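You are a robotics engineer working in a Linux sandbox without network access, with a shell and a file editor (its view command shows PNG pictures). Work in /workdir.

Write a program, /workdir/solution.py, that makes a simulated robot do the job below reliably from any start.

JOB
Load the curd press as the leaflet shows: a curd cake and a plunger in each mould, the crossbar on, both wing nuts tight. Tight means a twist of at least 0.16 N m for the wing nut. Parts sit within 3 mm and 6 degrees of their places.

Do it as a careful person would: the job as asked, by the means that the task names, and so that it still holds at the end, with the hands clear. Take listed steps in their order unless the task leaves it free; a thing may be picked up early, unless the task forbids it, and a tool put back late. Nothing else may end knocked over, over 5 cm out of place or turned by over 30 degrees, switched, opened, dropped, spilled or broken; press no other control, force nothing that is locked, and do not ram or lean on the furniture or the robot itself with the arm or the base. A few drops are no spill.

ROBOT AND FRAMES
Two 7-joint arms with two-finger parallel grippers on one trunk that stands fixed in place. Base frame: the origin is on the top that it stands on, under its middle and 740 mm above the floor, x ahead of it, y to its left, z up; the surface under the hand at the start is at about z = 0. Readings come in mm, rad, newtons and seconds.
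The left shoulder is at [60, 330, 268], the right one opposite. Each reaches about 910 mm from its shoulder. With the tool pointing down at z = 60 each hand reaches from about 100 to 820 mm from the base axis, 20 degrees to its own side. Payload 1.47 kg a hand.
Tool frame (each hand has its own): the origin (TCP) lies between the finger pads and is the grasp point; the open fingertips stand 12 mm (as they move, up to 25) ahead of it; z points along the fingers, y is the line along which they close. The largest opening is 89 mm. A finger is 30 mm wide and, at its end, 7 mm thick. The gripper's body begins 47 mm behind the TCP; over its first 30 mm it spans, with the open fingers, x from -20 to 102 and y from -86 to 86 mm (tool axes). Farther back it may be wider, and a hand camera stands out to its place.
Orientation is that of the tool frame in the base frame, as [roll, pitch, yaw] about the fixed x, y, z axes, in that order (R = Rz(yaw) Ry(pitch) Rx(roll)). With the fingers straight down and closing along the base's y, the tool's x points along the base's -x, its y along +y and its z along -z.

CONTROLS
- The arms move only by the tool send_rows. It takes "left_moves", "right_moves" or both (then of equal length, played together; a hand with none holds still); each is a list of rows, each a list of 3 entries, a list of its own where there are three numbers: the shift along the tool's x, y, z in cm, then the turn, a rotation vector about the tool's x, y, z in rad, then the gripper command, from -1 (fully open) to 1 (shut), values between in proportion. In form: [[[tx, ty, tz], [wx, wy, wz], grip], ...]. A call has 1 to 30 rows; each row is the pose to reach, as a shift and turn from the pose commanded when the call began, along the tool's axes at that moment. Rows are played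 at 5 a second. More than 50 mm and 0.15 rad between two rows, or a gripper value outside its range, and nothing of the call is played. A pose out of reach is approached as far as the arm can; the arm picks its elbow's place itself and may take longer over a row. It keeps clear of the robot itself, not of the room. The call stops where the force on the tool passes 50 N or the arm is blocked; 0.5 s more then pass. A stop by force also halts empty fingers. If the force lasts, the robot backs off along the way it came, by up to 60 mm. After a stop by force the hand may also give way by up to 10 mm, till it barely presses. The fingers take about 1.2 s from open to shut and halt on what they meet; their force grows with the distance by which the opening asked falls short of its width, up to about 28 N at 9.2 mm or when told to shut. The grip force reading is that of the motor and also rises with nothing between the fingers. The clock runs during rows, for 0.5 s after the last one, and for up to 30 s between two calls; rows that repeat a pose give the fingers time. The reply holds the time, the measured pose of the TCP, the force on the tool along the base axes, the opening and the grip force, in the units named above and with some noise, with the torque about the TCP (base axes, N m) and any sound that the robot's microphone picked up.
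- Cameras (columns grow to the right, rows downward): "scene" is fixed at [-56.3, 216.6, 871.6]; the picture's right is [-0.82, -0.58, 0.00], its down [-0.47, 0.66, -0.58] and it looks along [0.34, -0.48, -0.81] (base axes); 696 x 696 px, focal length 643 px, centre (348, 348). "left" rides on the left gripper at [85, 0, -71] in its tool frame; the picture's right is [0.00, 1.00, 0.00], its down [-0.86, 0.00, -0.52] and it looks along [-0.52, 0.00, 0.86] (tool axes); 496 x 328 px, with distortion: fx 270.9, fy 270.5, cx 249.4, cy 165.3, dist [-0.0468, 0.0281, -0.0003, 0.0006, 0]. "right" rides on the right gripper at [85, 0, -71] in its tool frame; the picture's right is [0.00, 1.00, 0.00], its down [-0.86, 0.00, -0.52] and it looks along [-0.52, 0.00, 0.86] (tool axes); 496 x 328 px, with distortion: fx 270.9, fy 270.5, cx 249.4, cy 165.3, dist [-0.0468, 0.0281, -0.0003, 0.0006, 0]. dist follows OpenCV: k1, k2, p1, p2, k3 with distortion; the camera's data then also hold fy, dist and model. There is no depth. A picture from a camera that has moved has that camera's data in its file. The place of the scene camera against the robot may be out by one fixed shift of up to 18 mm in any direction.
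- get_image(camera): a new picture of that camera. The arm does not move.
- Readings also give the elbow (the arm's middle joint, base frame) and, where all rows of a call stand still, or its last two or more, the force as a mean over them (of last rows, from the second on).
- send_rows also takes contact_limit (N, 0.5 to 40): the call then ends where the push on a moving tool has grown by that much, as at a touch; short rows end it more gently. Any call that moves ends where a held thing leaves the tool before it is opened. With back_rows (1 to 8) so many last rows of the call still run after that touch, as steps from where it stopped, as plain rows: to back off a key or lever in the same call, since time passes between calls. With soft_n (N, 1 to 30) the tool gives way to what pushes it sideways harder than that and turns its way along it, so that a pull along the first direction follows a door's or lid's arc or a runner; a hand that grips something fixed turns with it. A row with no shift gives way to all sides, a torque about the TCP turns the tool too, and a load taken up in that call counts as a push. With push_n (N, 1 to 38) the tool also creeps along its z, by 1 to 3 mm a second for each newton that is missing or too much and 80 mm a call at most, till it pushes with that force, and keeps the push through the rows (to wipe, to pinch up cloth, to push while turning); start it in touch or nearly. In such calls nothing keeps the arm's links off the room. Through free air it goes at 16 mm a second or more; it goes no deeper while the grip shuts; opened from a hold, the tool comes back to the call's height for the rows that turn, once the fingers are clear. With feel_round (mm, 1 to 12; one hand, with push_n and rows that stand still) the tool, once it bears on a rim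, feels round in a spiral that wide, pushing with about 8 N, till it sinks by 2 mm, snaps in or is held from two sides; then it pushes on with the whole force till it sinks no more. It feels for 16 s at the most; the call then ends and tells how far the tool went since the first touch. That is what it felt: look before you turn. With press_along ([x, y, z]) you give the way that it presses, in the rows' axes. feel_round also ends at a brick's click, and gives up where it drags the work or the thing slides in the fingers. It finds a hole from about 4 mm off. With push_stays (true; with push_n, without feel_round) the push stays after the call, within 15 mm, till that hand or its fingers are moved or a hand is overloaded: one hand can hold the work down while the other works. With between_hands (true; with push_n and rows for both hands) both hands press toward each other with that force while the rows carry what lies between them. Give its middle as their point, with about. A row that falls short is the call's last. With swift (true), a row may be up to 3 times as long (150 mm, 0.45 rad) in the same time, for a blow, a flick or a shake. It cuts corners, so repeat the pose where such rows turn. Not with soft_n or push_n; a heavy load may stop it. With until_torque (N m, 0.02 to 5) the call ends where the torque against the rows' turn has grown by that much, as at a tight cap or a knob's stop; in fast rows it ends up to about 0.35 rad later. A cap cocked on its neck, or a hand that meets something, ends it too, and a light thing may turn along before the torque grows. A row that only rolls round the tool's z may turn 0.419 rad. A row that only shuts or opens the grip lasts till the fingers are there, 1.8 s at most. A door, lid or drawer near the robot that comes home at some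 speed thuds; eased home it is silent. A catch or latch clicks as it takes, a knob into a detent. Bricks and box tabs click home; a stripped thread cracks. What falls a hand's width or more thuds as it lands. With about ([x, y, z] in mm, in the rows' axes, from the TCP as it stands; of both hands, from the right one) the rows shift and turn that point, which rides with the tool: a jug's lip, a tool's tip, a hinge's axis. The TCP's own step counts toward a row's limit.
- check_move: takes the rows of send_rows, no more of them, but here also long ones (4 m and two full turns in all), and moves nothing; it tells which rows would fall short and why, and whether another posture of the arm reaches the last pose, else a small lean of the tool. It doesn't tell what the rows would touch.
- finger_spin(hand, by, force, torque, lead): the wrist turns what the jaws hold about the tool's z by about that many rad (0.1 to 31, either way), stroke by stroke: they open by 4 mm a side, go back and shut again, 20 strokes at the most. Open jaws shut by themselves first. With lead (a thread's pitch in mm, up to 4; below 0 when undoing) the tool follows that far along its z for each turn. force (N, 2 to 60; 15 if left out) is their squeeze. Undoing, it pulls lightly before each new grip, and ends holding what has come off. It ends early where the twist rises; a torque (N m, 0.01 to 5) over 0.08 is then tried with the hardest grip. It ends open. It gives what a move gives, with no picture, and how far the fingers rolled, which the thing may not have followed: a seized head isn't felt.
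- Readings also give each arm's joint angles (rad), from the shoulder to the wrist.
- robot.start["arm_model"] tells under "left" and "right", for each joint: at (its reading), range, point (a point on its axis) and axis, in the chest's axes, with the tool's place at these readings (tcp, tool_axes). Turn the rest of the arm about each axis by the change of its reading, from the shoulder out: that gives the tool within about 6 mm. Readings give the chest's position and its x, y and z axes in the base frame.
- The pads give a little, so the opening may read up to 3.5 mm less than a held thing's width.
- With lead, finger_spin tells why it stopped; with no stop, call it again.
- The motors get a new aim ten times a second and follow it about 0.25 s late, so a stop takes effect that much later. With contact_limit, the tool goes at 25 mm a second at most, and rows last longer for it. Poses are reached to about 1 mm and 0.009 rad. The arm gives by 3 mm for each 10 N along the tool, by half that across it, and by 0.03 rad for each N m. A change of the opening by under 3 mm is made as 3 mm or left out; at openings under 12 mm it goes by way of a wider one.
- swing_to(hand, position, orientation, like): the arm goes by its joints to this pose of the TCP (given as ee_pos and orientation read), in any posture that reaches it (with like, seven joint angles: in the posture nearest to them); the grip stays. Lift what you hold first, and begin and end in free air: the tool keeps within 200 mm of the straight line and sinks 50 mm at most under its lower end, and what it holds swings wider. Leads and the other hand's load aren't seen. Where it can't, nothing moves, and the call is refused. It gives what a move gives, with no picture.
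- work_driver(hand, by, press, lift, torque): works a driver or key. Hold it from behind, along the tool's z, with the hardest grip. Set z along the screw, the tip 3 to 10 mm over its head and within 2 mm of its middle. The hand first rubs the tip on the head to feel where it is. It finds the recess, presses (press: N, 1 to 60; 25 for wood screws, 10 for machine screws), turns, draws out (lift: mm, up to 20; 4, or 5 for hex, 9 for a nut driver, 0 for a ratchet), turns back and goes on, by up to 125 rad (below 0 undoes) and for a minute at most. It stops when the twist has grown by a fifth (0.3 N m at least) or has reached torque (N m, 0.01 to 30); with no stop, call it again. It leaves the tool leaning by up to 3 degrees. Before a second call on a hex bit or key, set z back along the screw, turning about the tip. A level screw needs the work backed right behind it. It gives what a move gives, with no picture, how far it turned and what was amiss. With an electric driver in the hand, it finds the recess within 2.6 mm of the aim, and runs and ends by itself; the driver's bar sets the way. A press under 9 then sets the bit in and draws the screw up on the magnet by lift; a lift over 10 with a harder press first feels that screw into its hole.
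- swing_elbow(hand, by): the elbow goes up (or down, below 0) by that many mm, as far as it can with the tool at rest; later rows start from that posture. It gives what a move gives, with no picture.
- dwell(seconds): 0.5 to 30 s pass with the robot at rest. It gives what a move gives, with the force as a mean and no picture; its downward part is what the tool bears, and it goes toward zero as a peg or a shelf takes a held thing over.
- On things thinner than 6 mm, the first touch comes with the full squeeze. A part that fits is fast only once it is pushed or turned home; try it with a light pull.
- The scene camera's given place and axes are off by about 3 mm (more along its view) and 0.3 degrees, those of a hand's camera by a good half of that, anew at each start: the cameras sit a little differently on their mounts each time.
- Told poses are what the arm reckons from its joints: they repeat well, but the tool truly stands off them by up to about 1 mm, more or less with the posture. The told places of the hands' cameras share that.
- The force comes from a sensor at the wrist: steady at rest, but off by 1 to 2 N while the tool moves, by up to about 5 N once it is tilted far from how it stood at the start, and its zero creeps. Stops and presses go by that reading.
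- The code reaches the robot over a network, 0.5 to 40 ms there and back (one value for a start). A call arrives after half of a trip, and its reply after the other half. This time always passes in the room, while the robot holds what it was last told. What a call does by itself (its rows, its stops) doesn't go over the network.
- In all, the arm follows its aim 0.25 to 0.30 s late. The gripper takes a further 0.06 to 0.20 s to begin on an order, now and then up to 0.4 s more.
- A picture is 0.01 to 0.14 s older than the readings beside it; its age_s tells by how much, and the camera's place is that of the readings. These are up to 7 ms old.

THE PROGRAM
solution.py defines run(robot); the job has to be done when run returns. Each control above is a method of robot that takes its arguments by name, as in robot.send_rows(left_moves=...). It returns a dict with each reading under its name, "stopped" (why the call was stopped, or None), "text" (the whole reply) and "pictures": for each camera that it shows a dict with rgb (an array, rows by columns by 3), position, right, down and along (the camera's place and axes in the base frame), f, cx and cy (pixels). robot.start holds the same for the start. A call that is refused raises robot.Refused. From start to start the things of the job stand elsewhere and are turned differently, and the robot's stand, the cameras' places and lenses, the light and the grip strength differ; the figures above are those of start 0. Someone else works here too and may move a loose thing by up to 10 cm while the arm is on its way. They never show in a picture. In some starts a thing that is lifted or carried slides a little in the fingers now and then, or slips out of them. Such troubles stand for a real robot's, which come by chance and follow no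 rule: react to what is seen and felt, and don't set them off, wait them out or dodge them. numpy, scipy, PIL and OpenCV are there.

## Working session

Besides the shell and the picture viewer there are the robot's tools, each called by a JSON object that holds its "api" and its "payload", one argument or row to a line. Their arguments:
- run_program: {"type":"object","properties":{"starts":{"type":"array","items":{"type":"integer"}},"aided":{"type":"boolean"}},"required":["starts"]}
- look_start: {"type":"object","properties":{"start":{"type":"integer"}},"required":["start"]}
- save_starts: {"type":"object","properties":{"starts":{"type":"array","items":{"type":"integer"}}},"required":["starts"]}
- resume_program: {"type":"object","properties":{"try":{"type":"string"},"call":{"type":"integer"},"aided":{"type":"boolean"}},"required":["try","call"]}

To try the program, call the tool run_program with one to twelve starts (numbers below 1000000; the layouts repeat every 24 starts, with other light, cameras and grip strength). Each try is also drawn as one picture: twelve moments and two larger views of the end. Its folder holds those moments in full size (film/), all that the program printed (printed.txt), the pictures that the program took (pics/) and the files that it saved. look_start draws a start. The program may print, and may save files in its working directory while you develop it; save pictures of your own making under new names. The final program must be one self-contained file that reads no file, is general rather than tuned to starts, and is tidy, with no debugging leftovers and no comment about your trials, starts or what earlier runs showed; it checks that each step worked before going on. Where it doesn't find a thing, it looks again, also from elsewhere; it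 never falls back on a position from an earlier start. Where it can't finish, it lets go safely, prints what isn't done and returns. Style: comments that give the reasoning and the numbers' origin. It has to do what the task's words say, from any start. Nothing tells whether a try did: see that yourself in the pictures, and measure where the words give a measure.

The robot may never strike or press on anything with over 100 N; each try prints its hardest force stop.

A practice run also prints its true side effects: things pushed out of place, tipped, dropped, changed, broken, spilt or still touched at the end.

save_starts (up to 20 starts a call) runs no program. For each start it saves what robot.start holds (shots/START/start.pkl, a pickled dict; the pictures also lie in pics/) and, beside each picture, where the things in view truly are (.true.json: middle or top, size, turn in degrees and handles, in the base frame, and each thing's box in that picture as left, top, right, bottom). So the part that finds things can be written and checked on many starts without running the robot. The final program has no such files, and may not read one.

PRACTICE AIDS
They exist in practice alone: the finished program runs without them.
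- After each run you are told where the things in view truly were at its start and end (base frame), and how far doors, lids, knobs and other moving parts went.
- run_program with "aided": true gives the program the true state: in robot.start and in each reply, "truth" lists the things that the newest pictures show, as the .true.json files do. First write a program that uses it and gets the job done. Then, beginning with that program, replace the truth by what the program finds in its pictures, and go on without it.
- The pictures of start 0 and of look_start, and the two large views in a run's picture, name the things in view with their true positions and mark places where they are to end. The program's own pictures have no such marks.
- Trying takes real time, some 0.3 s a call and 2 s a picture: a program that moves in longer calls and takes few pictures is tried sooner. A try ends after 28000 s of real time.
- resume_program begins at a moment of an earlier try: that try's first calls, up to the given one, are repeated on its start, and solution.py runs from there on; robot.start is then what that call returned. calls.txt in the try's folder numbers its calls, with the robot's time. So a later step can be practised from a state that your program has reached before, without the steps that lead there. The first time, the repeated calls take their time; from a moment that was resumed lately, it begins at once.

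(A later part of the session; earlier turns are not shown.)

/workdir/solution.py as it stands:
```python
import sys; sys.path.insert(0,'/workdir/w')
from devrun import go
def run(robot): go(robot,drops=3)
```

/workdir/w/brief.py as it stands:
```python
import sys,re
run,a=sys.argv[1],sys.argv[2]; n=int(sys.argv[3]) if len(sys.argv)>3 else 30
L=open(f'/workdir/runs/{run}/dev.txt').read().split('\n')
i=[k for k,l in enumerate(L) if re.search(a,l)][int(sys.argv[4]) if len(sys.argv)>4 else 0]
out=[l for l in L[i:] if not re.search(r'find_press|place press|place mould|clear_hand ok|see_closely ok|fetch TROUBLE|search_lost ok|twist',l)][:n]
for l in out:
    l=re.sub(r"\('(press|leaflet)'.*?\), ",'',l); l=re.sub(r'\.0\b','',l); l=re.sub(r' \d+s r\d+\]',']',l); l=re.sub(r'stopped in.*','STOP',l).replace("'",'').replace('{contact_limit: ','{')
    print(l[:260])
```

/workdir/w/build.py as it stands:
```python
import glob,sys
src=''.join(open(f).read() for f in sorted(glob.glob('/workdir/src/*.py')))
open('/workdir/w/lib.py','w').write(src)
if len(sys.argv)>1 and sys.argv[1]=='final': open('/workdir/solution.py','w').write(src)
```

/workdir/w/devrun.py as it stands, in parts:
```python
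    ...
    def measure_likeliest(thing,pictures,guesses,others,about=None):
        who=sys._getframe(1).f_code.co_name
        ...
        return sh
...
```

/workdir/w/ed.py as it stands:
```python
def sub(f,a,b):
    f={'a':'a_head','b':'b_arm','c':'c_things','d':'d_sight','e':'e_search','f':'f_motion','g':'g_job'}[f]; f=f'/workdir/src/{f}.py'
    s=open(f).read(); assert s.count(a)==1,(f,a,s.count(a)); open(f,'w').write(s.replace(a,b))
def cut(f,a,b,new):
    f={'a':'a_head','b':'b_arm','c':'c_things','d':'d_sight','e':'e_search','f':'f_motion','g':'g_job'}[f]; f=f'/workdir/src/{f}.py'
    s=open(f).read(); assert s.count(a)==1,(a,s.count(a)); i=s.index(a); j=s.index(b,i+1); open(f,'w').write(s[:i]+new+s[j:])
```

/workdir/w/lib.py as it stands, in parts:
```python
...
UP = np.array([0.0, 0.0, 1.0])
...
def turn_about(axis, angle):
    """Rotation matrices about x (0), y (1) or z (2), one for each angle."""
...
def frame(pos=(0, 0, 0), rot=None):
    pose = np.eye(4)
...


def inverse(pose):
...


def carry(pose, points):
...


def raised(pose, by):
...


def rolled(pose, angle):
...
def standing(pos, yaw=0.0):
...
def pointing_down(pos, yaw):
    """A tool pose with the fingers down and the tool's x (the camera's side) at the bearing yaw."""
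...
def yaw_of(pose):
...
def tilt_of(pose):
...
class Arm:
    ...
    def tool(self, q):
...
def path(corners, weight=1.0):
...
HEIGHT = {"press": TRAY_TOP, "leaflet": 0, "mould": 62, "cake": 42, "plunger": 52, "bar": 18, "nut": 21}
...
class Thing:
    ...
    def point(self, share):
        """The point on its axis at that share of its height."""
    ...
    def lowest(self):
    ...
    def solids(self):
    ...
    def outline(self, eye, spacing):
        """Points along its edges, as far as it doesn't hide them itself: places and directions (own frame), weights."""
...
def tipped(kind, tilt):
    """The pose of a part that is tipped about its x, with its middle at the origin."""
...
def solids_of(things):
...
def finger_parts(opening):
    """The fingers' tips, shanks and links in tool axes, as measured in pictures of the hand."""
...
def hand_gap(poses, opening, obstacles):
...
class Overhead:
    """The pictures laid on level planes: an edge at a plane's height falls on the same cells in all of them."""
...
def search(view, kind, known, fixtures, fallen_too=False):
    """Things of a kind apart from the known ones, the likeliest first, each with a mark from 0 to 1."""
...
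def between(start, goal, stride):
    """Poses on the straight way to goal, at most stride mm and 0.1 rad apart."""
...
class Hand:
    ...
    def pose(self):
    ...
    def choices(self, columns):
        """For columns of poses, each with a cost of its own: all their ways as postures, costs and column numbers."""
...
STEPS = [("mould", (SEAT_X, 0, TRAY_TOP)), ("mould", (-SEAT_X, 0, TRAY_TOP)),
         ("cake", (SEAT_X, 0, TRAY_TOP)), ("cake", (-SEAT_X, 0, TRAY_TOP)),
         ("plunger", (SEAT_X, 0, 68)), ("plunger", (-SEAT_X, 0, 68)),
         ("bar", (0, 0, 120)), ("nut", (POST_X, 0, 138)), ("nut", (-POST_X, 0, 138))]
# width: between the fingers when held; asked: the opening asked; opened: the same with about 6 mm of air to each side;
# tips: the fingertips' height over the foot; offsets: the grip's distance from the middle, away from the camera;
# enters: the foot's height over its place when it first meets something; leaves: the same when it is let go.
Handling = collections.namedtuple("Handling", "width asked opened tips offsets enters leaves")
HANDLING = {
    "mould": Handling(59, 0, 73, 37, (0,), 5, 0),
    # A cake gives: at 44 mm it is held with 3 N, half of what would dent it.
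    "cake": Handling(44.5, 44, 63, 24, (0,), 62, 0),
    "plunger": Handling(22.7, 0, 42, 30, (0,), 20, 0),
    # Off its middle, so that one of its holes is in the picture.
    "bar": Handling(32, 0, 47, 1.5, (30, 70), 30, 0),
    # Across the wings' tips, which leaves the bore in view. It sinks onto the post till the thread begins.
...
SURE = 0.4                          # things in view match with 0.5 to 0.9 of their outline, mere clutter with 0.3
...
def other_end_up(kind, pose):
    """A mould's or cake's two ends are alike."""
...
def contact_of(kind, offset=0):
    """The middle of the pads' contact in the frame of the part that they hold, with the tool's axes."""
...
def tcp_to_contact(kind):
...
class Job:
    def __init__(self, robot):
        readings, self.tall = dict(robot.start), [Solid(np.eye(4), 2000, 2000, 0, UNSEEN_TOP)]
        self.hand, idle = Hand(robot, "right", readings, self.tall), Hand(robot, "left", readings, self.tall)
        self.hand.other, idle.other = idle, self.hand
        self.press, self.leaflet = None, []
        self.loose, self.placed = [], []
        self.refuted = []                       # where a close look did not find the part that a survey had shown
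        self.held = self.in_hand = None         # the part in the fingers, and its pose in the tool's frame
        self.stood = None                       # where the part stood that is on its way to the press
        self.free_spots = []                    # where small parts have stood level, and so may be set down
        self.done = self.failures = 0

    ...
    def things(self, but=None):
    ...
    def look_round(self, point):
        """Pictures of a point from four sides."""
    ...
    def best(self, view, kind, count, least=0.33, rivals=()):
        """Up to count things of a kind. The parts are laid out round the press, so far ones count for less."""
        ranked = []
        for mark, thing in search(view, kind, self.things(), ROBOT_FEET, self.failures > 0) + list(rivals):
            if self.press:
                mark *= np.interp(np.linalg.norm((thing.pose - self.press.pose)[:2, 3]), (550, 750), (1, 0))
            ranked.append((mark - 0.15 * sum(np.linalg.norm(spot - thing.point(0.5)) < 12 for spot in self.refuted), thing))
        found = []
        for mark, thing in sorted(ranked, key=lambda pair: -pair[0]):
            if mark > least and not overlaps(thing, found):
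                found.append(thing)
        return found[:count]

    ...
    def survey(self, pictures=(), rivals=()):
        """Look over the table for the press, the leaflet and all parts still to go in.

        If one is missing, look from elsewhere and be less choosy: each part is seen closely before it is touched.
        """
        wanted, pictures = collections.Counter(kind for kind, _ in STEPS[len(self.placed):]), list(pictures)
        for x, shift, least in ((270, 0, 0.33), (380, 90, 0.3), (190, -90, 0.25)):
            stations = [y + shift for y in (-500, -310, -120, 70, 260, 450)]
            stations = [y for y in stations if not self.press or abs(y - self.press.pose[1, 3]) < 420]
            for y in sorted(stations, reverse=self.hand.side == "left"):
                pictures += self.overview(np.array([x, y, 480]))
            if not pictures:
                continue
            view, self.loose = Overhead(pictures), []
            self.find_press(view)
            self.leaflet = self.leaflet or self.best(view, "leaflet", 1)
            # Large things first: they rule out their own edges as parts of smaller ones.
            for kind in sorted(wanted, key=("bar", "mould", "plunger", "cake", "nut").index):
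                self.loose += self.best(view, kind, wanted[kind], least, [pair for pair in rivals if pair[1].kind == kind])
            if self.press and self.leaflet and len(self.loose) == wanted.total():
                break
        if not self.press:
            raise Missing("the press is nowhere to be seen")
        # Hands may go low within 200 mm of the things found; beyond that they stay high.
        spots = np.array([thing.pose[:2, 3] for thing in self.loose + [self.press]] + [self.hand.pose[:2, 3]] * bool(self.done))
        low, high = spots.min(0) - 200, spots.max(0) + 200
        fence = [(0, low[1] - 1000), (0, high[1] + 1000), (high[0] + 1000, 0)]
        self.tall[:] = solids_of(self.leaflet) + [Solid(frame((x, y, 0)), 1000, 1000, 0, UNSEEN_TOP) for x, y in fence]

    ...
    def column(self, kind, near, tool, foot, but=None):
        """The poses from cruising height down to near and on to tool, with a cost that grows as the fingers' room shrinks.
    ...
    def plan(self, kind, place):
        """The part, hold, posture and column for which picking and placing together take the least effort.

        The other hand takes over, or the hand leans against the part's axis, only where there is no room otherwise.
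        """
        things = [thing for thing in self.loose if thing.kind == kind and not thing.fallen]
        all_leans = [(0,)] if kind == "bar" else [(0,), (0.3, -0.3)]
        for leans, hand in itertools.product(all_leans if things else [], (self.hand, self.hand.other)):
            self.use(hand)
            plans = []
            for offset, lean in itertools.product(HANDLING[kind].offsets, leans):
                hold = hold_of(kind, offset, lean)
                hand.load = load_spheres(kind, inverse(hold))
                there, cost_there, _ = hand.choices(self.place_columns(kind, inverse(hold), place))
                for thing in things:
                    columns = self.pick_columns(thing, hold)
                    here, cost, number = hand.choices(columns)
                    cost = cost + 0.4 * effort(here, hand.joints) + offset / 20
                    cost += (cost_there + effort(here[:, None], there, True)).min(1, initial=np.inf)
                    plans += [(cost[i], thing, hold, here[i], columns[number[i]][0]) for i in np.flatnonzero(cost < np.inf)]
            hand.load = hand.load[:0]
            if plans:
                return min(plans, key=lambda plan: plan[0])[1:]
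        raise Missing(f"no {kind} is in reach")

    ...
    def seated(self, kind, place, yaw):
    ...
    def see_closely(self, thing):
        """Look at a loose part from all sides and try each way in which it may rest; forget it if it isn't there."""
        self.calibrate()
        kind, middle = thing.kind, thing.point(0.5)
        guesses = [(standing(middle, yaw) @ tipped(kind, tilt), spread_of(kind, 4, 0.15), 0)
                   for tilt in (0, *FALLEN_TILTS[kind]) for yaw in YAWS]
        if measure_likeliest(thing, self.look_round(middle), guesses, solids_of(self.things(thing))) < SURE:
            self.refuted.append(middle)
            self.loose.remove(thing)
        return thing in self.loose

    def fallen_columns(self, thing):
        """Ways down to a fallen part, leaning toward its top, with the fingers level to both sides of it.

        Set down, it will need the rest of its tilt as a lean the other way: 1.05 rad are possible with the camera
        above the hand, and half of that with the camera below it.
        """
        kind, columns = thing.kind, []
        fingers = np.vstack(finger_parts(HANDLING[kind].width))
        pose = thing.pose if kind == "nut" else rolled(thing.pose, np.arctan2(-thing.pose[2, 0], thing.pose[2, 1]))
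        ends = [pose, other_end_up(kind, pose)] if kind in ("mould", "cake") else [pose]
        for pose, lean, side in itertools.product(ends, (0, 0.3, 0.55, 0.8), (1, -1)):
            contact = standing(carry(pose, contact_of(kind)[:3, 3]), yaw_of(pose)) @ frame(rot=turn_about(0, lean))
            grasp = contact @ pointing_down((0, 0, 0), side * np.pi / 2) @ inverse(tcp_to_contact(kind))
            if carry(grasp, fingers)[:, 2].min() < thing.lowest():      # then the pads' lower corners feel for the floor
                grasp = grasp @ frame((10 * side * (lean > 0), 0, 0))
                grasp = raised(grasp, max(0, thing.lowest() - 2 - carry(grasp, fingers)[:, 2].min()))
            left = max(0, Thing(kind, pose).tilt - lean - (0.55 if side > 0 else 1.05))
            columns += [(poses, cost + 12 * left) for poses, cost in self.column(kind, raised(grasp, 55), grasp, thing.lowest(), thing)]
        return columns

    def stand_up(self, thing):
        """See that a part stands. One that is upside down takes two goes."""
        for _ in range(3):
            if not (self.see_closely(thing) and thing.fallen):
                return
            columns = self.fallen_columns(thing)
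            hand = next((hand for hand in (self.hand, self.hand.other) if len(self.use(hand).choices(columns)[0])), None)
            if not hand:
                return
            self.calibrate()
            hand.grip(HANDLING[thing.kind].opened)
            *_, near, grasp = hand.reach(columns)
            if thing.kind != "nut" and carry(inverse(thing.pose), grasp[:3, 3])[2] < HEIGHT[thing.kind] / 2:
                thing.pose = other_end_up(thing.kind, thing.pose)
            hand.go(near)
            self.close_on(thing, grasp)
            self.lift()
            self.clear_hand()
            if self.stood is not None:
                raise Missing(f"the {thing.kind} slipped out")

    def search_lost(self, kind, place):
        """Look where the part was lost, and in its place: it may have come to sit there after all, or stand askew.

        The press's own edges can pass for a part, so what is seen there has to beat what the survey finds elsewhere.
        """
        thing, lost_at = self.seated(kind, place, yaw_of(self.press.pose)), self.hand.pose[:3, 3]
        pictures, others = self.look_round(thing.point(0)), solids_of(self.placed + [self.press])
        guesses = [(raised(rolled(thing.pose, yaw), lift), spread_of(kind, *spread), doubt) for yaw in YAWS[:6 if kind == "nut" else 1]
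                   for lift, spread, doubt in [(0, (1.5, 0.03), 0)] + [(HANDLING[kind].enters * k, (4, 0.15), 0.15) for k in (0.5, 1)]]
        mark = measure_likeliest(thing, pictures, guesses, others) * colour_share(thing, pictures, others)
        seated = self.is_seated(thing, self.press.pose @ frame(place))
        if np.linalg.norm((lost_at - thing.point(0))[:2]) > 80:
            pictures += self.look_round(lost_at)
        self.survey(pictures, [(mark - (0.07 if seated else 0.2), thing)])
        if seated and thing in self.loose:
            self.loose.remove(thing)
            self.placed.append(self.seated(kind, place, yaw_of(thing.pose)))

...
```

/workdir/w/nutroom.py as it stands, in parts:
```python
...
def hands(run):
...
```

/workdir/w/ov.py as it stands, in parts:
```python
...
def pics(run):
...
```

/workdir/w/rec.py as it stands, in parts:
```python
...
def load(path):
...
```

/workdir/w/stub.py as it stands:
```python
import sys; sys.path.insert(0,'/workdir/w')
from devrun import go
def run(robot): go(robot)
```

```bash
cd /workdir && f() { grep -E "survey|closely |TROUBLE|put_back|DROPPED|line .*short [1-9][0-9]" $1 | grep -v "fetch TR" | sed -E "s/\('(press|leaflet|bar|$2)'[^)]*\),? ?//g; s/\.0\b//g; s/ [0-9]+s r[0-9]+\]/]/; s/stopped in.*//" | cut -c1-150 | sed -n "$3"; }; f runs/044_start0/dev.txt "cake|plunger|nut" 2,14p; echo; f runs/044_start16/dev.txt "cake|plunger|nut" 2,20p; echo; grep -B62 -m1 "will not go on" runs/044_start5/dev.txt | grep -E "held|line" | tail -12 | sed -E "s/stopped in.*//; s/ [0-9]+s r[0-9]+\]/]/" | cut -c1-150
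```

```text
[67] DROPPED mould share 0.95 [ 253.1 -307.   244.1]
[69] put TROUBLE the mould slipped out
[104] survey [('mould', [399, -521, 0], 0), ('mould', [120, -270, 29], 90), ]
[120] closely mould n4 sh0.88 [399.3 -521.4  0.2] d[0.2 0.1 0.1] t0.2 y180 | err[1.2 0.6 0.2] t0 y76
[120] see_closely ok True
[128] closely mould n2 sh0.78 [126.8 -208.6  28.7] d[3.7 30.4 30.3] t89.3 y-6.7 | err[1.2 0.6 0. ] t90 y-7
[128] see_closely ok True
[143] line {'contact_limit': 3} short 13.2 [ 267.3 -430.    74.2] goal [ 267.2 -429.8   61.1] F [ 0.5 -0.2  0. ] 
[143] put_back ok None
[163] closely mould n4 sh0.38 [273.1 -444.9  16.1] d[9.7 -8.1 -6.2] t28.2 y-59 | err[11.  6.9 2.4] t180 y-42
[163] see_closely ok False
[194] plan TROUBLE no mould is in reach
[213] survey [('mould', [251, -460, 10], 0), ('mould', [252, -300, 26], 0)]

[108] line {} short 27.9 [ 184.9 -390.8  228.4] goal [ 185.1 -390.9  202. ] F [ 0.3  0.  -0.8] 
[113] DROPPED mould share 0 [ 185.7 -391.1  243.8]
[115] put TROUBLE the mould slipped out
[163] survey [('mould', [190, -266, 31], 92), ('mould', [205, -161, 26], 0)]
[169] call TROUBLE swing_to was refused (it found no way there; nothing moved)
[172] call TROUBLE swing_to was refused (it found no way there; nothing moved)
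[174] call TROUBLE swing_to was refused (it found no way there; nothing moved)
[176] call TROUBLE swing_to was refused (it found no way there; nothing moved)
[178] call TROUBLE swing_to was refused (it found no way there; nothing moved)
[180] call TROUBLE swing_to was refused (it found no way there; nothing moved)
[186] closely mould n2 sh0.83 [190. -265.8  30.5] d[11.7 28.7 31.7] t89.6 y-21.6 | err[1.6 0.4 1.7] t90 y-22
[186] see_closely ok True
[198] line {'contact_limit': 3} short 14.1 [ 282.7 -361.    69.9] goal [ 282.4 -361.1   55.8] F [-0.1 -0.2 -0.4] 
[198] put_back ok None
[218] closely mould n4 sh0.15 [302. -382.2  49.5] d[24.7 -11.7 27.6] t82.4 y-120.1 | err[-13.6 -29.8 17.6] t102 y56
[218] see_closely ok False
[218] plan TROUBLE no mould is in reach
[239] survey [('mould', [305, -311, 29], 78), ('mould', [205, -161, 26], 0)]
[257] closely mould n4 sh0.70 [305. -310.5  29.5] d[15.5 26.3 25.4] t77.6 y-30.6 | err[0.6 0.5 0.1] t102 y56

[978] held nut n1 sh0.51 [276. -167.8 160.4] d[0.1 0.2 0. ] t0.1 y64.7 | err[0.  0.2 -2.1] t6 y60.0 w41.6 inhand[-0.7 -0.1 30.8]
[980] line {'contact_limit': 3} short 4.8 [ 277.7 -173.5  178.1] goal [ 277.3 -173.6  173.3] F [-1.1 -1.2  1.2] 
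[983] line {'contact_limit': 3} short 5.9 [ 280.2 -169.3  178.9] goal [ 279.8 -169.3  173.1] F [-1.2 -1.4  1.2] 
[986] held nut n1 sh0.48 [279.2 -168.5 159.7] d[-0.4 0.1 0. ] t0.1 y65.1 | err[-0.7 0.5 -2.8] t6 y60.0 w41.6 inhand[-1.1 -0.1 30.8]
[988] line {'contact_limit': 3} short 5.2 [ 274.7 -174.8  178.2] goal [ 274.8 -174.6  173. ] F [-1.1 -0.9  1.3] 
[991] line {'contact_limit': 3} short 3.8 [ 277.4 -169.9  176.9] goal [ 277.3 -170.2  173.1] F [-1.3 -0.7  0.6] 
[994] held nut n1 sh0.46 [277. -169.3 160.2] d[0.3 0.1 -0. ] t0.2 y64.3 | err[-1.  0.7 -2.3] t7 y60.0 w41.6 inhand[-0.9 -0.3 30.8]
[996] line {'contact_limit': 3} short 4.8 [ 277.2 -175.7  177.9] goal [ 276.5 -175.7  173.1] F [-1.7 -1.2  1.1] 
[999] line {'contact_limit': 3} short 5.4 [ 279.4 -171.3  178.3] goal [ 279.  -171.4  172.9] F [-1.3 -0.9  1.4] 
[1002] held nut n1 sh0.43 [278. -170.7 160. ] d[-0.  0.2 -0. ] t0.2 y64.4 | err[-1.  0.3 -2.5] t7 y60.0 w41.6 inhand[-1. -0.4 30.8]
[1004] line {'contact_limit': 3} short 4.6 [ 276.2 -172.3  177.7] goal [ 275.7 -172.8  173.1] F [-0.7 -0.6  1. ] 
[1007] line {'contact_limit': 3} short 6.2 [ 278.5 -168.1  178.9] goal [ 278.2 -168.5  172.6] F [-0.9 -1.3  1.2] 
```

```bash
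cd /workdir/w && cat > /tmp/e3.py <<'EOF'
from ed import *
sub('g','''    # Off its middle, so that one of its holes is in the picture.
    "bar": Handling(32, 0, 47, 1.5, (30, 70), 30, 0),''','''    # If there is room, off its middle, so that one of its holes is in the picture.
    "bar": Handling(32, 0, 45, 1.5, (30, 50, 70, 0), 30, 0),''')
sub('g','''offsets: the grip's distance from the middle, away from the camera;''','''offsets: the grip's distances from the middle, the best first;''')
sub('g','''+ offset / 20
''','''+ HANDLING[kind].offsets.index(offset)
''')
sub('g','''            columns += [(poses, cost + 12 * left) for poses, cost in self.column(kind, raised(grasp, 55), grasp, thing.lowest(), thing)]
''','''            for near in (raised(grasp, 55), grasp @ frame((0, 0, -55)))[:1 + (lean > 0)]:
                columns += [(poses, cost + 12 * left) for poses, cost in self.column(kind, near, grasp, thing.lowest())]
''')
EOF
PYTHONPATH=. python3 /tmp/e3.py && python3 build.py && cat > m3.py <<'EOF'
from nutroom import *
job=hands('044_start3'); job.press=Thing('press',standing((204,158,0),np.radians(-25))); job.placed=[job.seated(k,p,0) for k,p in STEPS[:1]]
import re
l=[l for l in open('/workdir/runs/044_start3/dev.txt') if 'leaflet' in l][0]; print(re.search(r"leaflet.*?\)",l).group(0))
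from ov import pics
P=pics('044_start3'); view=Overhead([p for c,p in P.items() if c<45 and p.tag=='survey']); job.leaflet=job.best(view,'leaflet',1); print(job.leaflet[0].pose[:3,3],np.degrees(yaw_of(job.leaflet[0].pose)))
job.tall[:]=solids_of(job.leaflet)
th=Thing('mould',standing((334.3,60.2,30),np.radians(-17.7))@tipped('mould',np.pi/2)); print(th.pose[:3,3]); job.loose=[th]
o=job.column
def col(kind,near,tool,foot,but=None):
    r=o(kind,near,tool,foot,but); print('lean %.2f'%tilt_of(tool),tool[:2,2].round(1),'cam',tool[:3,0].round(1),[(t.kind,round(hand_gap(between(near,tool,8),73,t.solids()))) for t in job.things()],[len(h.choices(r)[0]) for h in (job.hand,job.hand.other)] if r else ''); return r
job.column=col; job.fallen_columns(th)
EOF
python3 m3.py
```

```text
leaflet', [483.0, 149.0, 135.0], 60)
[485.36 149.56 140.49] -5.517648055332668
[343.73  89.73  30.  ]
lean 0.00 [0. 0.] cam [0.3 1.  0. ] [('press', -1), ('leaflet', 27), ('mould', 7), ('mould', 34)] 
lean 0.00 [0. 0.] cam [-0.3 -1.   0. ] [('press', -1), ('leaflet', 27), ('mould', 7), ('mould', 34)] 
lean 0.30 [0.1 0.3] cam [0.3 0.9 0.3] [('press', -1), ('leaflet', 29), ('mould', 7), ('mould', 51)] 
lean 0.30 [0.1 0.3] cam [0.3 0.9 0.3] [('press', -1), ('leaflet', 29), ('mould', 7), ('mould', 51)] 
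lean 0.30 [0.1 0.3] cam [-0.3 -0.9 -0.3] [('press', -1), ('leaflet', 29), ('mould', 7), ('mould', 51)] 
lean 0.30 [0.1 0.3] cam [-0.3 -0.9 -0.3] [('press', -1), ('leaflet', 29), ('mould', 7), ('mould', 51)] 
lean 0.55 [0.2 0.5] cam [0.3 0.8 0.5] [('press', -1), ('leaflet', 29), ('mould', 7), ('mould', 53)] 
lean 0.55 [0.2 0.5] cam [0.3 0.8 0.5] [('press', -1), ('leaflet', 29), ('mould', 7), ('mould', 53)] 
lean 0.55 [0.2 0.5] cam [-0.3 -0.8 -0.5] [('press', -1), ('leaflet', 29), ('mould', 7), ('mould', 53)] 
lean 0.55 [0.2 0.5] cam [-0.3 -0.8 -0.5] [('press', -1), ('leaflet', 29), ('mould', 7), ('mould', 53)] 
lean 0.80 [0.2 0.7] cam [0.2 0.7 0.7] [('press', -4), ('leaflet', 27), ('mould', 7), ('mould', 54)] 
lean 0.80 [0.2 0.7] cam [0.2 0.7 0.7] [('press', -4), ('leaflet', 27), ('mould', 7), ('mould', 54)] 
lean 0.80 [0.2 0.7] cam [-0.2 -0.7 -0.7] [('press', -4), ('leaflet', 27), ('mould', 7), ('mould', 54)] 
lean 0.80 [0.2 0.7] cam [-0.2 -0.7 -0.7] [('press', -4), ('leaflet', 27), ('mould', 7), ('mould', 54)] 
lean 0.00 [0. 0.] cam [-0.3 -1.   0. ] [('press', -1), ('leaflet', 20), ('mould', 7), ('mould', 6)] 
lean 0.00 [0. 0.] cam [0.3 1.  0. ] [('press', -1), ('leaflet', 20), ('mould', 7), ('mould', 6)] 
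lean 0.30 [-0.1 -0.3] cam [-0.3 -0.9  0.3] [('press', -5), ('leaflet', 18), ('mould', 7), ('mould', 0)] 
lean 0.30 [-0.1 -0.3] cam [-0.3 -0.9  0.3] [('press', -5), ('leaflet', 18), ('mould', 7), ('mould', 0)] 
lean 0.30 [-0.1 -0.3] cam [ 0.3  0.9 -0.3] [('press', -5), ('leaflet', 18), ('mould', 7), ('mould', 0)] 
lean 0.30 [-0.1 -0.3] cam [ 0.3  0.9 -0.3] [('press', -5), ('leaflet', 18), ('mould', 7), ('mould', 0)] 
lean 0.55 [-0.2 -0.5] cam [-0.3 -0.8  0.5] [('press', -8), ('leaflet', 11), ('mould', 7), ('mould', 0)] 
lean 0.55 [-0.2 -0.5] cam [-0.3 -0.8  0.5] [('press', -8), ('leaflet', 11), ('mould', 7), ('mould', 0)] 
lean 0.55 [-0.2 -0.5] cam [ 0.3  0.8 -0.5] [('press', -8), ('leaflet', 11), ('mould', 7), ('mould', 0)] 
lean 0.55 [-0.2 -0.5] cam [ 0.3  0.8 -0.5] [('press', -8), ('leaflet', 11), ('mould', 7), ('mould', 0)] 
lean 0.80 [-0.2 -0.7] cam [-0.2 -0.7  0.7] [('press', -9), ('leaflet', 4), ('mould', 7), ('mould', 0)] 
lean 0.80 [-0.2 -0.7] cam [-0.2 -0.7  0.7] [('press', -9), ('leaflet', 4), ('mould', 7), ('mould', 0)] 
lean 0.80 [-0.2 -0.7] cam [ 0.2  0.7 -0.7] [('press', -9), ('leaflet', 4), ('mould', 7), ('mould', 0)] 
lean 0.80 [-0.2 -0.7] cam [ 0.2  0.7 -0.7] [('press', -9), ('leaflet', 4), ('mould', 7), ('mould', 0)] 
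```

```bash
cd /workdir/w && cat > /tmp/e4.py <<'EOF'
from ed import *
cut('g','''    def fallen_columns(self, thing):''','''    def stand_up(self, thing):''','''    def fallen_columns(self, thing):
        """Ways down to a fallen part, leaning toward its top, with the fingers level to both sides of it.

        Set down, it will need the rest of its tilt as a lean the other way: 1.05 rad are possible with the camera
        above the hand, and half of that with the camera below it. A shallow grip is for where it lies against something.
        """
        kind, columns = thing.kind, []
        fingers, depth = np.vstack(finger_parts(HANDLING[kind].width)), (HEIGHT[kind] - HANDLING[kind].tips) / 2
        pose = thing.pose if kind == "nut" else rolled(thing.pose, np.arctan2(-thing.pose[2, 0], thing.pose[2, 1]))
        ends = [pose, other_end_up(kind, pose)] if kind in ("mould", "cake") else [pose]
        for pose, lean, side, shallow in itertools.product(ends, (0, 0.3, 0.55, 0.8), (1, -1), (0, 0.6 * depth)):
            contact = standing(carry(pose, contact_of(kind)[:3, 3]), yaw_of(pose)) @ frame(rot=turn_about(0, lean))
            grasp = contact @ pointing_down(shallow * UP, side * np.pi / 2) @ inverse(tcp_to_contact(kind))
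            if carry(grasp, fingers)[:, 2].min() < thing.lowest():      # then the pads' lower corners feel for the floor
                grasp = grasp @ frame((10 * side * (lean > 0), 0, 0))
                grasp = raised(grasp, max(0, thing.lowest() - 2 - carry(grasp, fingers)[:, 2].min()))
            extra = 12 * max(0, Thing(kind, pose).tilt - lean - (0.55 if side > 0 else 1.05)) + shallow
            for near in (raised(grasp, 55), grasp @ frame((0, 0, -55)))[:1 + (lean > 0)]:
                columns += [(poses, cost + extra) for poses, cost in self.column(kind, near, grasp, thing.lowest())]
        return columns

''')
sub('g','''        self.free_spots = [] ''','''        self.lost_at = None                     # where the hand was when a part last slipped out
        self.free_spots = [] ''')
sub('g','''"""Up to count things of a kind. The parts are laid out round the press, so far ones count for less."""''',
'''"""Up to count things of a kind. The parts are laid out round the press, so far ones count for less,
        and one that has slipped out is likeliest near where that was."""''')
sub('g','''            ranked.append((mark - 0.15''','''            if self.lost_at is not None:
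                mark += np.interp(np.linalg.norm((thing.point(0.5) - self.lost_at)[:2]), (80, 200), (0.1, 0))
            ranked.append((mark - 0.15''')
sub('g','''        for x, shift, least in ((270''','''        if self.lost_at is not None:      # what lies on its side shows poorly from the survey height
            pictures += self.look_round(self.lost_at)
        for x, shift, least in ((270''')
sub('g','''        thing, lost_at = self.seated(kind, place, yaw_of(self.press.pose)), self.hand.pose[:3, 3]
''','''        thing, self.lost_at = self.seated(kind, place, yaw_of(self.press.pose)), self.hand.pose[:3, 3]
''')
sub('g','''        if np.linalg.norm((lost_at - thing.point(0))[:2]) > 80:
            pictures += self.look_round(lost_at)
''','')
sub('g','''        if measure_likeliest(thing, self.look_round(middle), guesses, solids_of(self.things(thing))) < SURE:
''','''        # The grey wings of a nut that lies on a pale board show only a third of their outline.
        if measure_likeliest(thing, self.look_round(middle), guesses, solids_of(self.things(thing))) < 0.34:
''')
EOF
PYTHONPATH=. python3 /tmp/e4.py && python3 build.py && python3 m3.py | grep -E "\] \[[0-9]+, [0-9]+\]$"; sed -i 's/if who==.calibrate.: s+=/if who=="calibrate" and pictures: s+=/' devrun.py
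```

```text
lean 0.00 [0. 0.] cam [0.3 1.  0. ] [('press', 6), ('leaflet', 31), ('mould', 7), ('mould', 35)] [34, 43]
lean 0.00 [0. 0.] cam [-0.3 -1.   0. ] [('press', 6), ('leaflet', 31), ('mould', 7), ('mould', 35)] [39, 43]
lean 0.30 [0.1 0.3] cam [0.3 0.9 0.3] [('press', 6), ('leaflet', 33), ('mould', 7), ('mould', 53)] [40, 39]
lean 0.30 [0.1 0.3] cam [0.3 0.9 0.3] [('press', 6), ('leaflet', 33), ('mould', 7), ('mould', 53)] [44, 39]
lean 0.30 [0.1 0.3] cam [-0.3 -0.9 -0.3] [('press', 6), ('leaflet', 33), ('mould', 7), ('mould', 53)] [42, 39]
lean 0.30 [0.1 0.3] cam [-0.3 -0.9 -0.3] [('press', 6), ('leaflet', 33), ('mould', 7), ('mould', 53)] [42, 41]
lean 0.55 [0.2 0.5] cam [0.3 0.8 0.5] [('press', 4), ('leaflet', 32), ('mould', 7), ('mould', 56)] [26, 17]
lean 0.55 [0.2 0.5] cam [0.3 0.8 0.5] [('press', 4), ('leaflet', 32), ('mould', 7), ('mould', 56)] [18, 17]
lean 0.55 [0.2 0.5] cam [-0.3 -0.8 -0.5] [('press', 4), ('leaflet', 32), ('mould', 7), ('mould', 56)] [23, 17]
lean 0.55 [0.2 0.5] cam [-0.3 -0.8 -0.5] [('press', 4), ('leaflet', 32), ('mould', 7), ('mould', 56)] [20, 17]
lean 0.80 [0.2 0.7] cam [0.2 0.7 0.7] [('press', 2), ('leaflet', 31), ('mould', 7), ('mould', 57)] [11, 11]
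lean 0.80 [0.2 0.7] cam [0.2 0.7 0.7] [('press', 2), ('leaflet', 31), ('mould', 7), ('mould', 57)] [10, 11]
```

```bash
cd /workdir && cp w/stub.py solution.py
```

```text
(no output)
```

{"api": "run_program", "payload": {
  "starts": [13,16,18,19,39,40],
  "aided": true
}}

```text
start 13: the program ran to its end; ended at 1089 s after 671 calls; force stops 0; side effects: none; picture: runs/045_start13/film.png
truly, at the start (base frame, mm): curd press base middle [229.0, -209.0, 75.0], turned 173.0 degrees; slotted curd mould middle [214.0, -457.0, 41.0], turned 7.0 degrees; curd cake middle [373.0, 61.0, 21.0], turned -75.0 degrees; wooden plunger middle [226.0, -555.0, 36.0], turned 7.0 degrees; slotted curd mould middle [308.0, -446.0, 41.0], turned 7.0 degrees; curd cake middle [275.0, 38.0, 31.0], turned -175.0 degrees; wooden plunger middle [319.0, -543.0, 36.0], turned 7.0 degrees; press crossbar middle [142.0, 22.0, 27.0], turned -85.0 degrees; wing nut middle [200.0, 74.0, 21.0], turned 83.0 degrees; wing nut middle [205.0, -4.0, 21.0], turned -85.0 degrees; curd press leaflet middle [525.0, -281.0, 133.0], turned -83.0 degrees; cream dairy board middle [218.0, 29.0, 9.0], turned -175.0 degrees; red painted board middle [267.0, -501.0, 5.0], turned 7.0 degrees
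truly, at the end (base frame, mm): curd press base middle [229.0, -209.0, 75.0], turned 172.0 degrees; slotted curd mould middle [187.0, -203.0, 57.0], turned 90.0 degrees; slotted curd mould middle [271.0, -214.0, 57.0], turned 59.0 degrees; curd cake middle [272.0, -214.0, 47.0], turned 174.0 degrees; wooden plunger middle [272.0, -213.0, 94.0], turned 60.0 degrees; press crossbar middle [229.0, -209.0, 129.0], turned -8.0 degrees; wing nut middle [130.0, -196.0, 148.0], turned -63.0 degrees; noodle machine crank middle [324.0, 544.0, 187.0], turned to 0.0 degrees (shut 0.0, open 360.0); noodle tray middle [310.0, 600.0, 113.0], turned 0.0 degrees; red painted board middle [267.0, -501.0, 5.0], turned 7.0 degrees
truly, parts that move: noodle machine crank turns from 0 (shut) to 360 (open) degrees: 0 at the start, 0 to 0 on the way, 0 at the end
The press is loaded and both wing nuts are tight.
clock 1089.0 real 1224

start 16: the program ran to its end; ended at 1067 s after 693 calls; force stops 0; side effects: none; picture: runs/045_start16/film.png
truly, at the start (base frame, mm): curd press base middle [161.0, -164.0, 75.0], turned 3.0 degrees; slotted curd mould middle [184.0, -391.0, 41.0], turned -3.0 degrees; curd cake middle [167.0, -55.0, 28.0], turned -80.0 degrees; wooden plunger middle [179.0, -489.0, 36.0], turned -3.0 degrees; slotted curd mould middle [276.0, -371.0, 41.0], turned 56.0 degrees; curd cake middle [207.0, 89.0, 31.0], turned 97.0 degrees; wooden plunger middle [257.0, -477.0, 36.0], turned 177.0 degrees; press crossbar middle [90.0, 77.0, 27.0], turned -90.0 degrees; wing nut middle [146.0, 125.0, 21.0], turned 3.0 degrees; wing nut middle [143.0, 52.0, 21.0], turned -7.0 degrees; curd press leaflet middle [465.0, -223.0, 133.0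], turned -94.0 degrees; cream dairy board middle [166.0, 77.0, 9.0], turned 180.0 degrees; red painted board middle [229.0, -444.0, 5.0], turned -3.0 degrees
truly, at the end (base frame, mm): curd press base middle [161.0, -164.0, 75.0], turned 3.0 degrees; slotted curd mould middle [118.0, -166.0, 57.0], turned 45.0 degrees; wooden plunger middle [119.0, -165.0, 94.0], turned 89.0 degrees; slotted curd mould middle [205.0, -162.0, 57.0], turned 89.0 degrees; wooden plunger middle [205.0, -162.0, 94.0], turned -121.0 degrees; press crossbar middle [161.0, -164.0, 129.0], turned -177.0 degrees; wing nut middle [61.0, -168.0, 148.0], turned 39.0 degrees; wing nut middle [261.0, -159.0, 148.0], turned -21.0 degrees
truly, parts that move: noodle machine crank turns from 0 (shut) to 360 (open) degrees: 0 at the start, 0 to 0 on the way, 0 at the end
The press is loaded and both wing nuts are tight.
clock 1067.4 real 1207

start 18: the program ran to its end; ended at 1358 s after 883 calls; force stops 0; side effects: none; picture: runs/045_start18/film.png
truly, at the start (base frame, mm): curd press base middle [240.0, -206.0, 75.0], turned 1.0 degrees; slotted curd mould middle [218.0, -454.0, 41.0], turned 5.0 degrees; curd cake middle [316.0, -101.0, 31.0], turned 85.0 degrees; wooden plunger middle [237.0, -535.0, 36.0], turned -70.0 degrees; slotted curd mould middle [327.0, -422.0, 41.0], turned 18.0 degrees; curd cake middle [283.0, 17.0, 31.0], turned 179.0 degrees; wooden plunger middle [320.0, -543.0, 36.0], turned 5.0 degrees; press crossbar middle [148.0, 15.0, 27.0], turned -91.0 degrees; wing nut middle [264.0, 84.0, 21.0], turned -156.0 degrees; wing nut middle [198.0, 20.0, 21.0], turned -63.0 degrees; curd press leaflet middle [514.0, -265.0, 133.0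], turned -97.0 degrees; cream dairy board middle [224.0, 14.0, 9.0], turned 179.0 degrees; red painted board middle [269.0, -500.0, 5.0], turned 5.0 degrees
truly, at the end (base frame, mm): curd press base middle [240.0, -206.0, 75.0], turned 1.0 degrees; slotted curd mould middle [197.0, -207.0, 57.0], turned 68.0 degrees; curd cake middle [283.0, -208.0, 47.0], turned 55.0 degrees; wooden plunger middle [284.0, -206.0, 94.0], turned -32.0 degrees; slotted curd mould middle [283.0, -206.0, 57.0], turned 124.0 degrees; curd cake middle [196.0, -207.0, 47.0], turned 146.0 degrees; wooden plunger middle [196.0, -207.0, 94.0], turned 66.0 degrees; press crossbar middle [63.0, -21.0, 9.0], turned -90.0 degrees; wing nut middle [264.0, 84.0, 21.0], turned -156.0 degrees; wing nut middle [198.0, 20.0, 21.0], turned -63.0 degrees; red painted board middle [269.0, -500.0, 5.0], turned 5.0 degrees
truly, parts that move: noodle machine crank turns from 0 (shut) to 360 (open) degrees: 0 at the start, 0 to 0 on the way, 0 at the end
mould: the mould slipped out
plunger: the plunger slipped out
bar: the bar slipped out
bar: no bar is in reach
bar: no bar is in reach
bar: no bar is in reach
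bar: no bar is in reach
bar: no bar is in reach
bar: no bar is in reach
bar: no bar is in reach
bar: no bar is in reach
bar: no bar is in reach
Not done: bar, nut, nut.
clock 1358.3 real 1381

start 19: the program ran to its end; ended at 1786 s after 1125 calls; force stops 0; side effects: none; picture: runs/045_start19/film.png
truly, at the start (base frame, mm): curd press base middle [219.0, -209.0, 75.0], turned 176.0 degrees; slotted curd mould middle [179.0, -451.0, 41.0], turned 128.0 degrees; curd cake middle [321.0, -1.0, 31.0], turned -6.0 degrees; wooden plunger middle [217.0, -553.0, 36.0], turned 2.0 degrees; slotted curd mould middle [295.0, -439.0, 41.0], turned -159.0 degrees; curd cake middle [247.0, 24.0, 31.0], turned 166.0 degrees; wooden plunger middle [311.0, -551.0, 36.0], turned 2.0 degrees; press crossbar middle [146.0, 16.0, 27.0], turned -88.0 degrees; wing nut middle [203.0, 96.0, 21.0], turned -88.0 degrees; wing nut middle [274.0, 98.0, 21.0], turned -9.0 degrees; curd press leaflet middle [514.0, -252.0, 133.0], turned -99.0 degrees; cream dairy board middle [222.0, 19.0, 9.0], turned -178.0 degrees
truly, at the end (base frame, mm): curd press base middle [219.0, -210.0, 75.0], turned 176.0 degrees; slotted curd mould middle [176.0, -206.0, 57.0], turned 179.0 degrees; wooden plunger middle [176.0, -206.0, 94.0], turned 101.0 degrees; slotted curd mould middle [263.0, -213.0, 57.0], turned -104.0 degrees; curd cake middle [262.0, -214.0, 47.0], turned 166.0 degrees; wooden plunger middle [263.0, -214.0, 94.0], turned 58.0 degrees; press crossbar middle [219.0, -209.0, 129.0], turned 176.0 degrees; wing nut middle [319.0, -216.0, 148.0], turned -146.0 degrees; wing nut middle [119.0, -203.0, 148.0], turned -58.0 degrees; noodle machine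 crank middle [324.0, 544.0, 187.0], turned to 0.0 degrees (shut 0.0, open 360.0); noodle tray middle [310.0, 600.0, 113.0], turned 0.0 degrees; red painted board middle [262.0, -504.0, 5.0], turned 2.0 degrees
truly, parts that move: noodle machine crank turns from 0 (shut) to 360 (open) degrees: 0 at the start, 0 to 0 on the way, 0 at the end
mould: the mould slipped out
cake: the cake is not where it was
plunger: the plunger slipped out
plunger: no plunger is in reach
plunger: no plunger is in reach
The press is loaded and both wing nuts are tight.
clock 1785.8 real 1940

start 39: the program ran to its end; ended at 1161 s after 736 calls; force stops 0; side effects: none; picture: runs/045_start39/film.png
truly, at the start (base frame, mm): curd press base middle [200.0, -260.0, 75.0], turned 82.0 degrees; slotted curd mould middle [218.0, -450.0, 41.0], turned 0.0 degrees; curd cake middle [332.0, 54.0, 25.0], turned -100.0 degrees; slotted curd mould middle [312.0, -450.0, 41.0], turned 0.0 degrees; curd cake middle [246.0, 58.0, 31.0], turned -77.0 degrees; wooden plunger middle [312.0, -548.0, 36.0], turned 0.0 degrees; press crossbar middle [130.0, 12.0, 27.0], turned -83.0 degrees; wing nut middle [181.0, 96.0, 21.0], turned -83.0 degrees; wing nut middle [185.0, 39.0, 21.0], turned -175.0 degrees; curd press leaflet middle [518.0, -269.0, 133.0], turned -80.0 degrees; red painted board middle [265.0, -500.0, 5.0], turned 0.0 degrees; cream dairy board middle [205.0, 21.0, 9.0], turned -173.0 degrees
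truly, at the end (base frame, mm): curd press base middle [200.0, -261.0, 75.0], turned 82.0 degrees; slotted curd mould middle [194.0, -304.0, 57.0], turned 67.0 degrees; wooden plunger middle [195.0, -303.0, 94.0], turned 97.0 degrees; slotted curd mould middle [206.0, -218.0, 57.0], turned 54.0 degrees; wooden plunger middle [207.0, -218.0, 94.0], turned 89.0 degrees; press crossbar middle [200.0, -261.0, 129.0], turned 82.0 degrees; wing nut middle [186.0, -360.0, 148.0], turned 116.0 degrees; wing nut middle [213.0, -162.0, 148.0], turned 148.0 degrees; noodle machine crank middle [324.0, 544.0, 187.0], turned to 0.0 degrees (shut 0.0, open 360.0); noodle tray middle [310.0, 600.0, 113.0], turned 0.0 degrees; red painted board middle [265.0, -500.0, 5.0], turned 0.0 degrees
truly, parts that move: noodle machine crank turns from 0 (shut) to 360 (open) degrees: 0 at the start, 0 to 0 on the way, 0 at the end
plunger: the plunger is not where it was
The press is loaded and both wing nuts are tight.
clock 1160.8 real 1329

start 40: the program ran to its end; ended at 1224 s after 782 calls; force stops 0; side effects: none; picture: runs/045_start40/film.png
truly, at the start (base frame, mm): curd press base middle [161.0, -164.0, 75.0], turned 3.0 degrees; slotted curd mould middle [184.0, -391.0, 41.0], turned -3.0 degrees; curd cake middle [167.0, -55.0, 28.0], turned -80.0 degrees; wooden plunger middle [179.0, -489.0, 36.0], turned -3.0 degrees; slotted curd mould middle [276.0, -371.0, 41.0], turned 56.0 degrees; curd cake middle [207.0, 89.0, 31.0], turned 97.0 degrees; wooden plunger middle [257.0, -477.0, 36.0], turned 177.0 degrees; press crossbar middle [90.0, 77.0, 27.0], turned -90.0 degrees; wing nut middle [146.0, 125.0, 21.0], turned 3.0 degrees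; wing nut middle [143.0, 52.0, 21.0], turned -7.0 degrees; curd press leaflet middle [465.0, -223.0, 133.0], turned -94.0 degrees
truly, at the end (base frame, mm): curd press base middle [160.0, -164.0, 75.0], turned 3.0 degrees; slotted curd mould middle [118.0, -166.0, 57.0], turned 45.0 degrees; curd cake middle [205.0, -162.0, 47.0], turned -107.0 degrees; wooden plunger middle [119.0, -165.0, 94.0], turned 89.0 degrees; slotted curd mould middle [204.0, -161.0, 57.0], turned 89.0 degrees; curd cake middle [117.0, -164.0, 47.0], turned 44.0 degrees; wooden plunger middle [204.0, -161.0, 94.0], turned -122.0 degrees; press crossbar middle [160.0, -164.0, 129.0], turned -177.0 degrees; wing nut middle [61.0, -169.0, 148.0], turned -139.0 degrees; wing nut middle [260.0, -159.0, 148.0], turned -38.0 degrees; noodle machine crank middle [274.0, 594.0, 187.0], turned to 0.0 degrees (shut 0.0, open 360.0); noodle tray middle [260.0, 650.0, 113.0], turned 0.0 degrees
truly, parts that move: noodle machine crank turns from 0 (shut) to 360 (open) degrees: 0 at the start, 0 to 0 on the way, 0 at the end
bar: the bar does not sit in its place
nut: no nut is in reach
The press is loaded and both wing nuts are tight.
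clock 1223.5 real 1400
```

```bash
cd /workdir && python3 w/slips.py 045 | cut -c1-200; f() { grep -E "survey|closely |TROUBLE|put_back|DROPPED|line .*short [1-9][0-9]" $1 | grep -v -E "fetch TR|see_closely" | sed -E "s/\('(press|leaflet|$2)'[^)]*\),? ?//g; s/\.0\b//g; s/ [0-9]+s r[0-9]+\]/]/; s/stopped in.*//" | cut -c1-150 | sed -n "$3"; }; echo; f runs/045_start19/dev.txt "cake|mould|bar|nut" 8,30p; echo; python3 w/brief.py 045_start40 "plan \(.bar" 22 | cut -c1-200
```

```text
045_start18 64 put mould swing_to from [327.0, -421.0, 244.0] 59.3 24.2 to [330.0, -310.0, 245.0] 19.2 0.9 dt2.9 ['heard: thud'] STOP
045_start18 370 fetch plunger send_rows from [237.0, -534.0, 96.0] 22.3 25.0 to [237.0, -534.0, 195.0] 0.0 19.6 dt1.6 [] STOP
045_start18 536 fetch bar send_rows from [147.0, -54.0, 74.0] 31.9 24.8 to [147.0, -54.0, 192.0] 0.0 12.6 dt1.7 [] STOP
045_start19 94 fetch mould send_rows from [178.0, -452.0, 99.0] 58.9 0.1 to [179.0, -452.0, 112.0] 17.2 1.3 dt0.8 [] STOP
045_start19 435 put plunger swing_to from [217.0, -554.0, 240.0] 22.8 28.0 to [280.0, -434.0, 245.0] 0.0 23.0 dt2.5 ['heard: thud'] STOP
045_start19 517 put_back swing_to from [206.0, -517.0, 218.0] 22.4 27.9 to [309.0, -474.0, 278.0] 0.0 22.7 dt8.4 ['heard: thud'] STOP
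045_start19 621 put_back send_rows from [310.0, -538.0, 230.0] 22.4 28.4 to [311.0, -538.0, 85.0] 0.0 12.6 dt2.3 [] STOP

[439] put TROUBLE the plunger slipped out
[489] survey [('plunger', [240, -505, 37], 110), ('plunger', [261, -213, 68], 0)]
[504] closely plunger n4 sh0.74 [240.9 -505.2  38.7] d[23.8 8.1 36.3] t110.4 y-69.7 | err[-0.3 -1.  0.6] t109 y169
[517] EVENT put_back swing_to ['heard: thud'] stopped (right hand): the held thing left the tool; the commanded pose is now th [ 309.2 -474.   278.1] 
[522] put_back ok None
[544] closely plunger n4 sh0.15 [336.2 -9.2  5.9] d[19.7 0.9 8.6] t108.7 y-88.1 | err[49.5 202.9 -96.4] t0 y58
[544] plan TROUBLE no plunger is in reach
[579] survey [('plunger', [285, -689, 27], 110), ('plunger', [261, -213, 68], 0)]
[598] closely plunger n4 sh0.64 [285.7 -688.3  28.2] d[-5.6 -23.2 36.6] t109.4 y168.1 | err[-0.4 -0.5 0.5] t109 y-129
[610] call TROUBLE swing_to was refused (it found no way there; nothing moved)
[612] call TROUBLE swing_to was refused (it found no way there; nothing moved)
[614] call TROUBLE swing_to was refused (it found no way there; nothing moved)
[621] EVENT put_back send_rows [] 
[623] line {'contact_limit': 3} short 39.4 [ 310.2 -538.9   80.5] goal [ 310.2 -538.6   41.1] F [ 0.1  0.  -1.1] 
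[623] put_back ok None
[643] closely plunger n4 sh0.23 [311.2 -568.5  69.8] d[ 1.1 -24.9 33.4] t119 y-178.2 | err[-0.7 -14.8 21.2] t0 y-78
[643] plan TROUBLE no plunger is in reach
[678] survey [('plunger', [310, -532, 9], 1), ('plunger', [261, -213, 68], 0)]
[695] closely plunger n4 sh0.71 [310.2 -532.  10.6] d[0.3 -0.4 1.7] t0.4 y-0 | err[-0.7 -0.9 0.6] t0 y-78

[296] plan (bar, (0, 0, 120)) right [90.5 77.9 21.5] hold [ 0.   0.  26.2] yaw -90 [-0.3  0.6  2.   2.3 -0.6  1.2 -2.7]
[308] standing bar n1 sh0.91 [91.3 77.4 18.2] d[0. 0. -0.] t0 y-90.1 | err[1.3 0.4 0.2] t0 y-90
[311] standing bar n1 sh0.89 [91. 77.3 18.2] d[-0. -0. 0.] t0 y-90.1 | err[1. 0.3 0.2] t0 y-90
[313] line {5} short 0 [90.9 77.4 44.4] goal [91.  77.3 44.4] F [0.4 0.  0. ] 
[316] fetch ok None
[318] held bar n1 sh0.89 [91.5 76.8 184.8] d[0.4 -0.1 0.1] t0.5 y-90 | err[0.5 0.9 -0.2] t0 y-90 w32.1 inhand[0.4 -0.4 26.3]
[322] held bar n1 sh0.75 [161.5 -161.6 185.4] d[0.1 1.8 0.5] t0.8 y-177.4 | err[1.6 1.4 0.4] t0 y-177 w32.1 inhand[0.3 1.4 25.9]
[325] held bar n1 sh0.76 [161.9 -162.4 160.4] d[0.1 -0.2 -0.2] t0.7 y-177.3 | err[1.8 1.6 0.4] t1 y-177 w32.1 inhand[0.2 1.2 26.1]
[327] line {3} short 2.6 [ 161.5 -163.7  146.1] goal [ 161.7 -163.9  143.5] F [ 0.5  0.2 -0.8] STOP
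[332] check bar n1 sh0.76 [160.2 -162.5 119.7] d[-1.1 0.6 -0.3] t0.1 y-177.5 | err[0.2 1.5 -0.3] t0 y-178
[332] put TROUBLE the bar does not sit in its place
[352] search_lost bar n4 sh0.82 [160.8 -162.8 119.2] d[-0.5 0.3 -0.8] t0.2 y2.5 | err[0.8 1.2 -0.8] t0 y-178
[382] survey [(bar, [161, -163, 119], 0), (nut, [124, 311, 30], 117), (nut, [144, 52, 10], 1), (mould, [204, -161, 26], 0), (mould, [118, -165, 26], 0), (cake, [204, -161, 26], 0), (cake, [118, -165, 
[382] stand_up ok None
[382] plan (nut, (100, 0, 138)) right [144.2  52.5   9.8] hold [ 0.  0. 30.] yaw -97 [ 0.2 -0.6  1.1  2.3  0.5  1.2  2.6]
[387] standing nut n1 sh0.76 [143.8 52.5  9.5] d[0. 0. -0.] t0 y-7 | err[0.8 0.5 -1. ] t0 y-7
[390] standing nut n1 sh0.68 [143.7 52.3 10. ] d[-0. -0. 0.] t0 y-7.5 | err[0.7 0.3 -0.5] t0 y-7
[392] line {5} short 0 [144.2  52.4  39.8] goal [143.7  52.3  40.1] F [0.3 0.  0.2] 
[395] fetch ok None
[397] held nut n1 sh0.72 [143.9 52.8 184.9] d[0.2 0.4 0.1] t0 y-7.1 | err[-0.1 1.8 -0.6] t0 y-7 w41.6 inhand[-0.2 -0.1 29.9]
[400] held nut n1 sh0.69 [260.7 -158.2 185.1] d[-0.2 0.3 0. ] t0.2 y-42.1 | err[0.7 0.8 -0.4] t1 y-43 w41.6 inhand[-0.3 0.2 29.9]
[403] held nut n1 sh0.70 [260.9 -158.4 160.3] d[-0.1 0.  0. ] t0.2 y-42 | err[0.9 1.6 -0.2] t1 y-43 w41.6 inhand[-0.3 0.3 29.8]
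```

```bash
cd /workdir && grep -E "survey" runs/045_start18/dev.txt | tail -9 | sed -E "s/\('(press|leaflet|mould|cake|plunger)'[^)]*\),? ?//g; s/\.0\b//g" | cut -c1-150 | head -4; python3 - <<'EOF'
import sys; sys.path.insert(0,'w')
from rec import load
L=load('runs/045_start18')
print([(i,tag[:8]) for i,(n,kw,r,tag) in enumerate(L) if n=='get_image' and 536<i<600])
EOF
python3 w/pic.py 045_start18 566,570,574,585 1.2
```

```text
[587 846s r894] survey [('bar', [61, -19, 0], 1), ('nut', [196, 22, 10], 0), ('nut', [263, 86, 10], 1), ]
[627 919s r961] survey [('bar', [62, -21, -0], 0), ('nut', [197, 20, 10], 0), ('nut', [264, 85, 9], 1), ]
[663 979s r1016] survey [('bar', [62, -21, -0], 0), ('nut', [197, 20, 9], 0), ('nut', [264, 84, 9], 1), ]
[699 1040s r1073] survey [('bar', [62, -21, 0], 0), ('nut', [197, 20, 10], 0), ('nut', [264, 84, 9], 1), ]
[(539, 'put bar'), (545, 'search_l'), (549, 'search_l'), (553, 'search_l'), (556, 'search_l'), (559, 'survey'), (565, 'survey'), (568, 'survey'), (572, 'survey'), (576, 'survey'), (579, 'survey'), (584, 'survey'), (587, 'survey'), (597, 'survey')]
```

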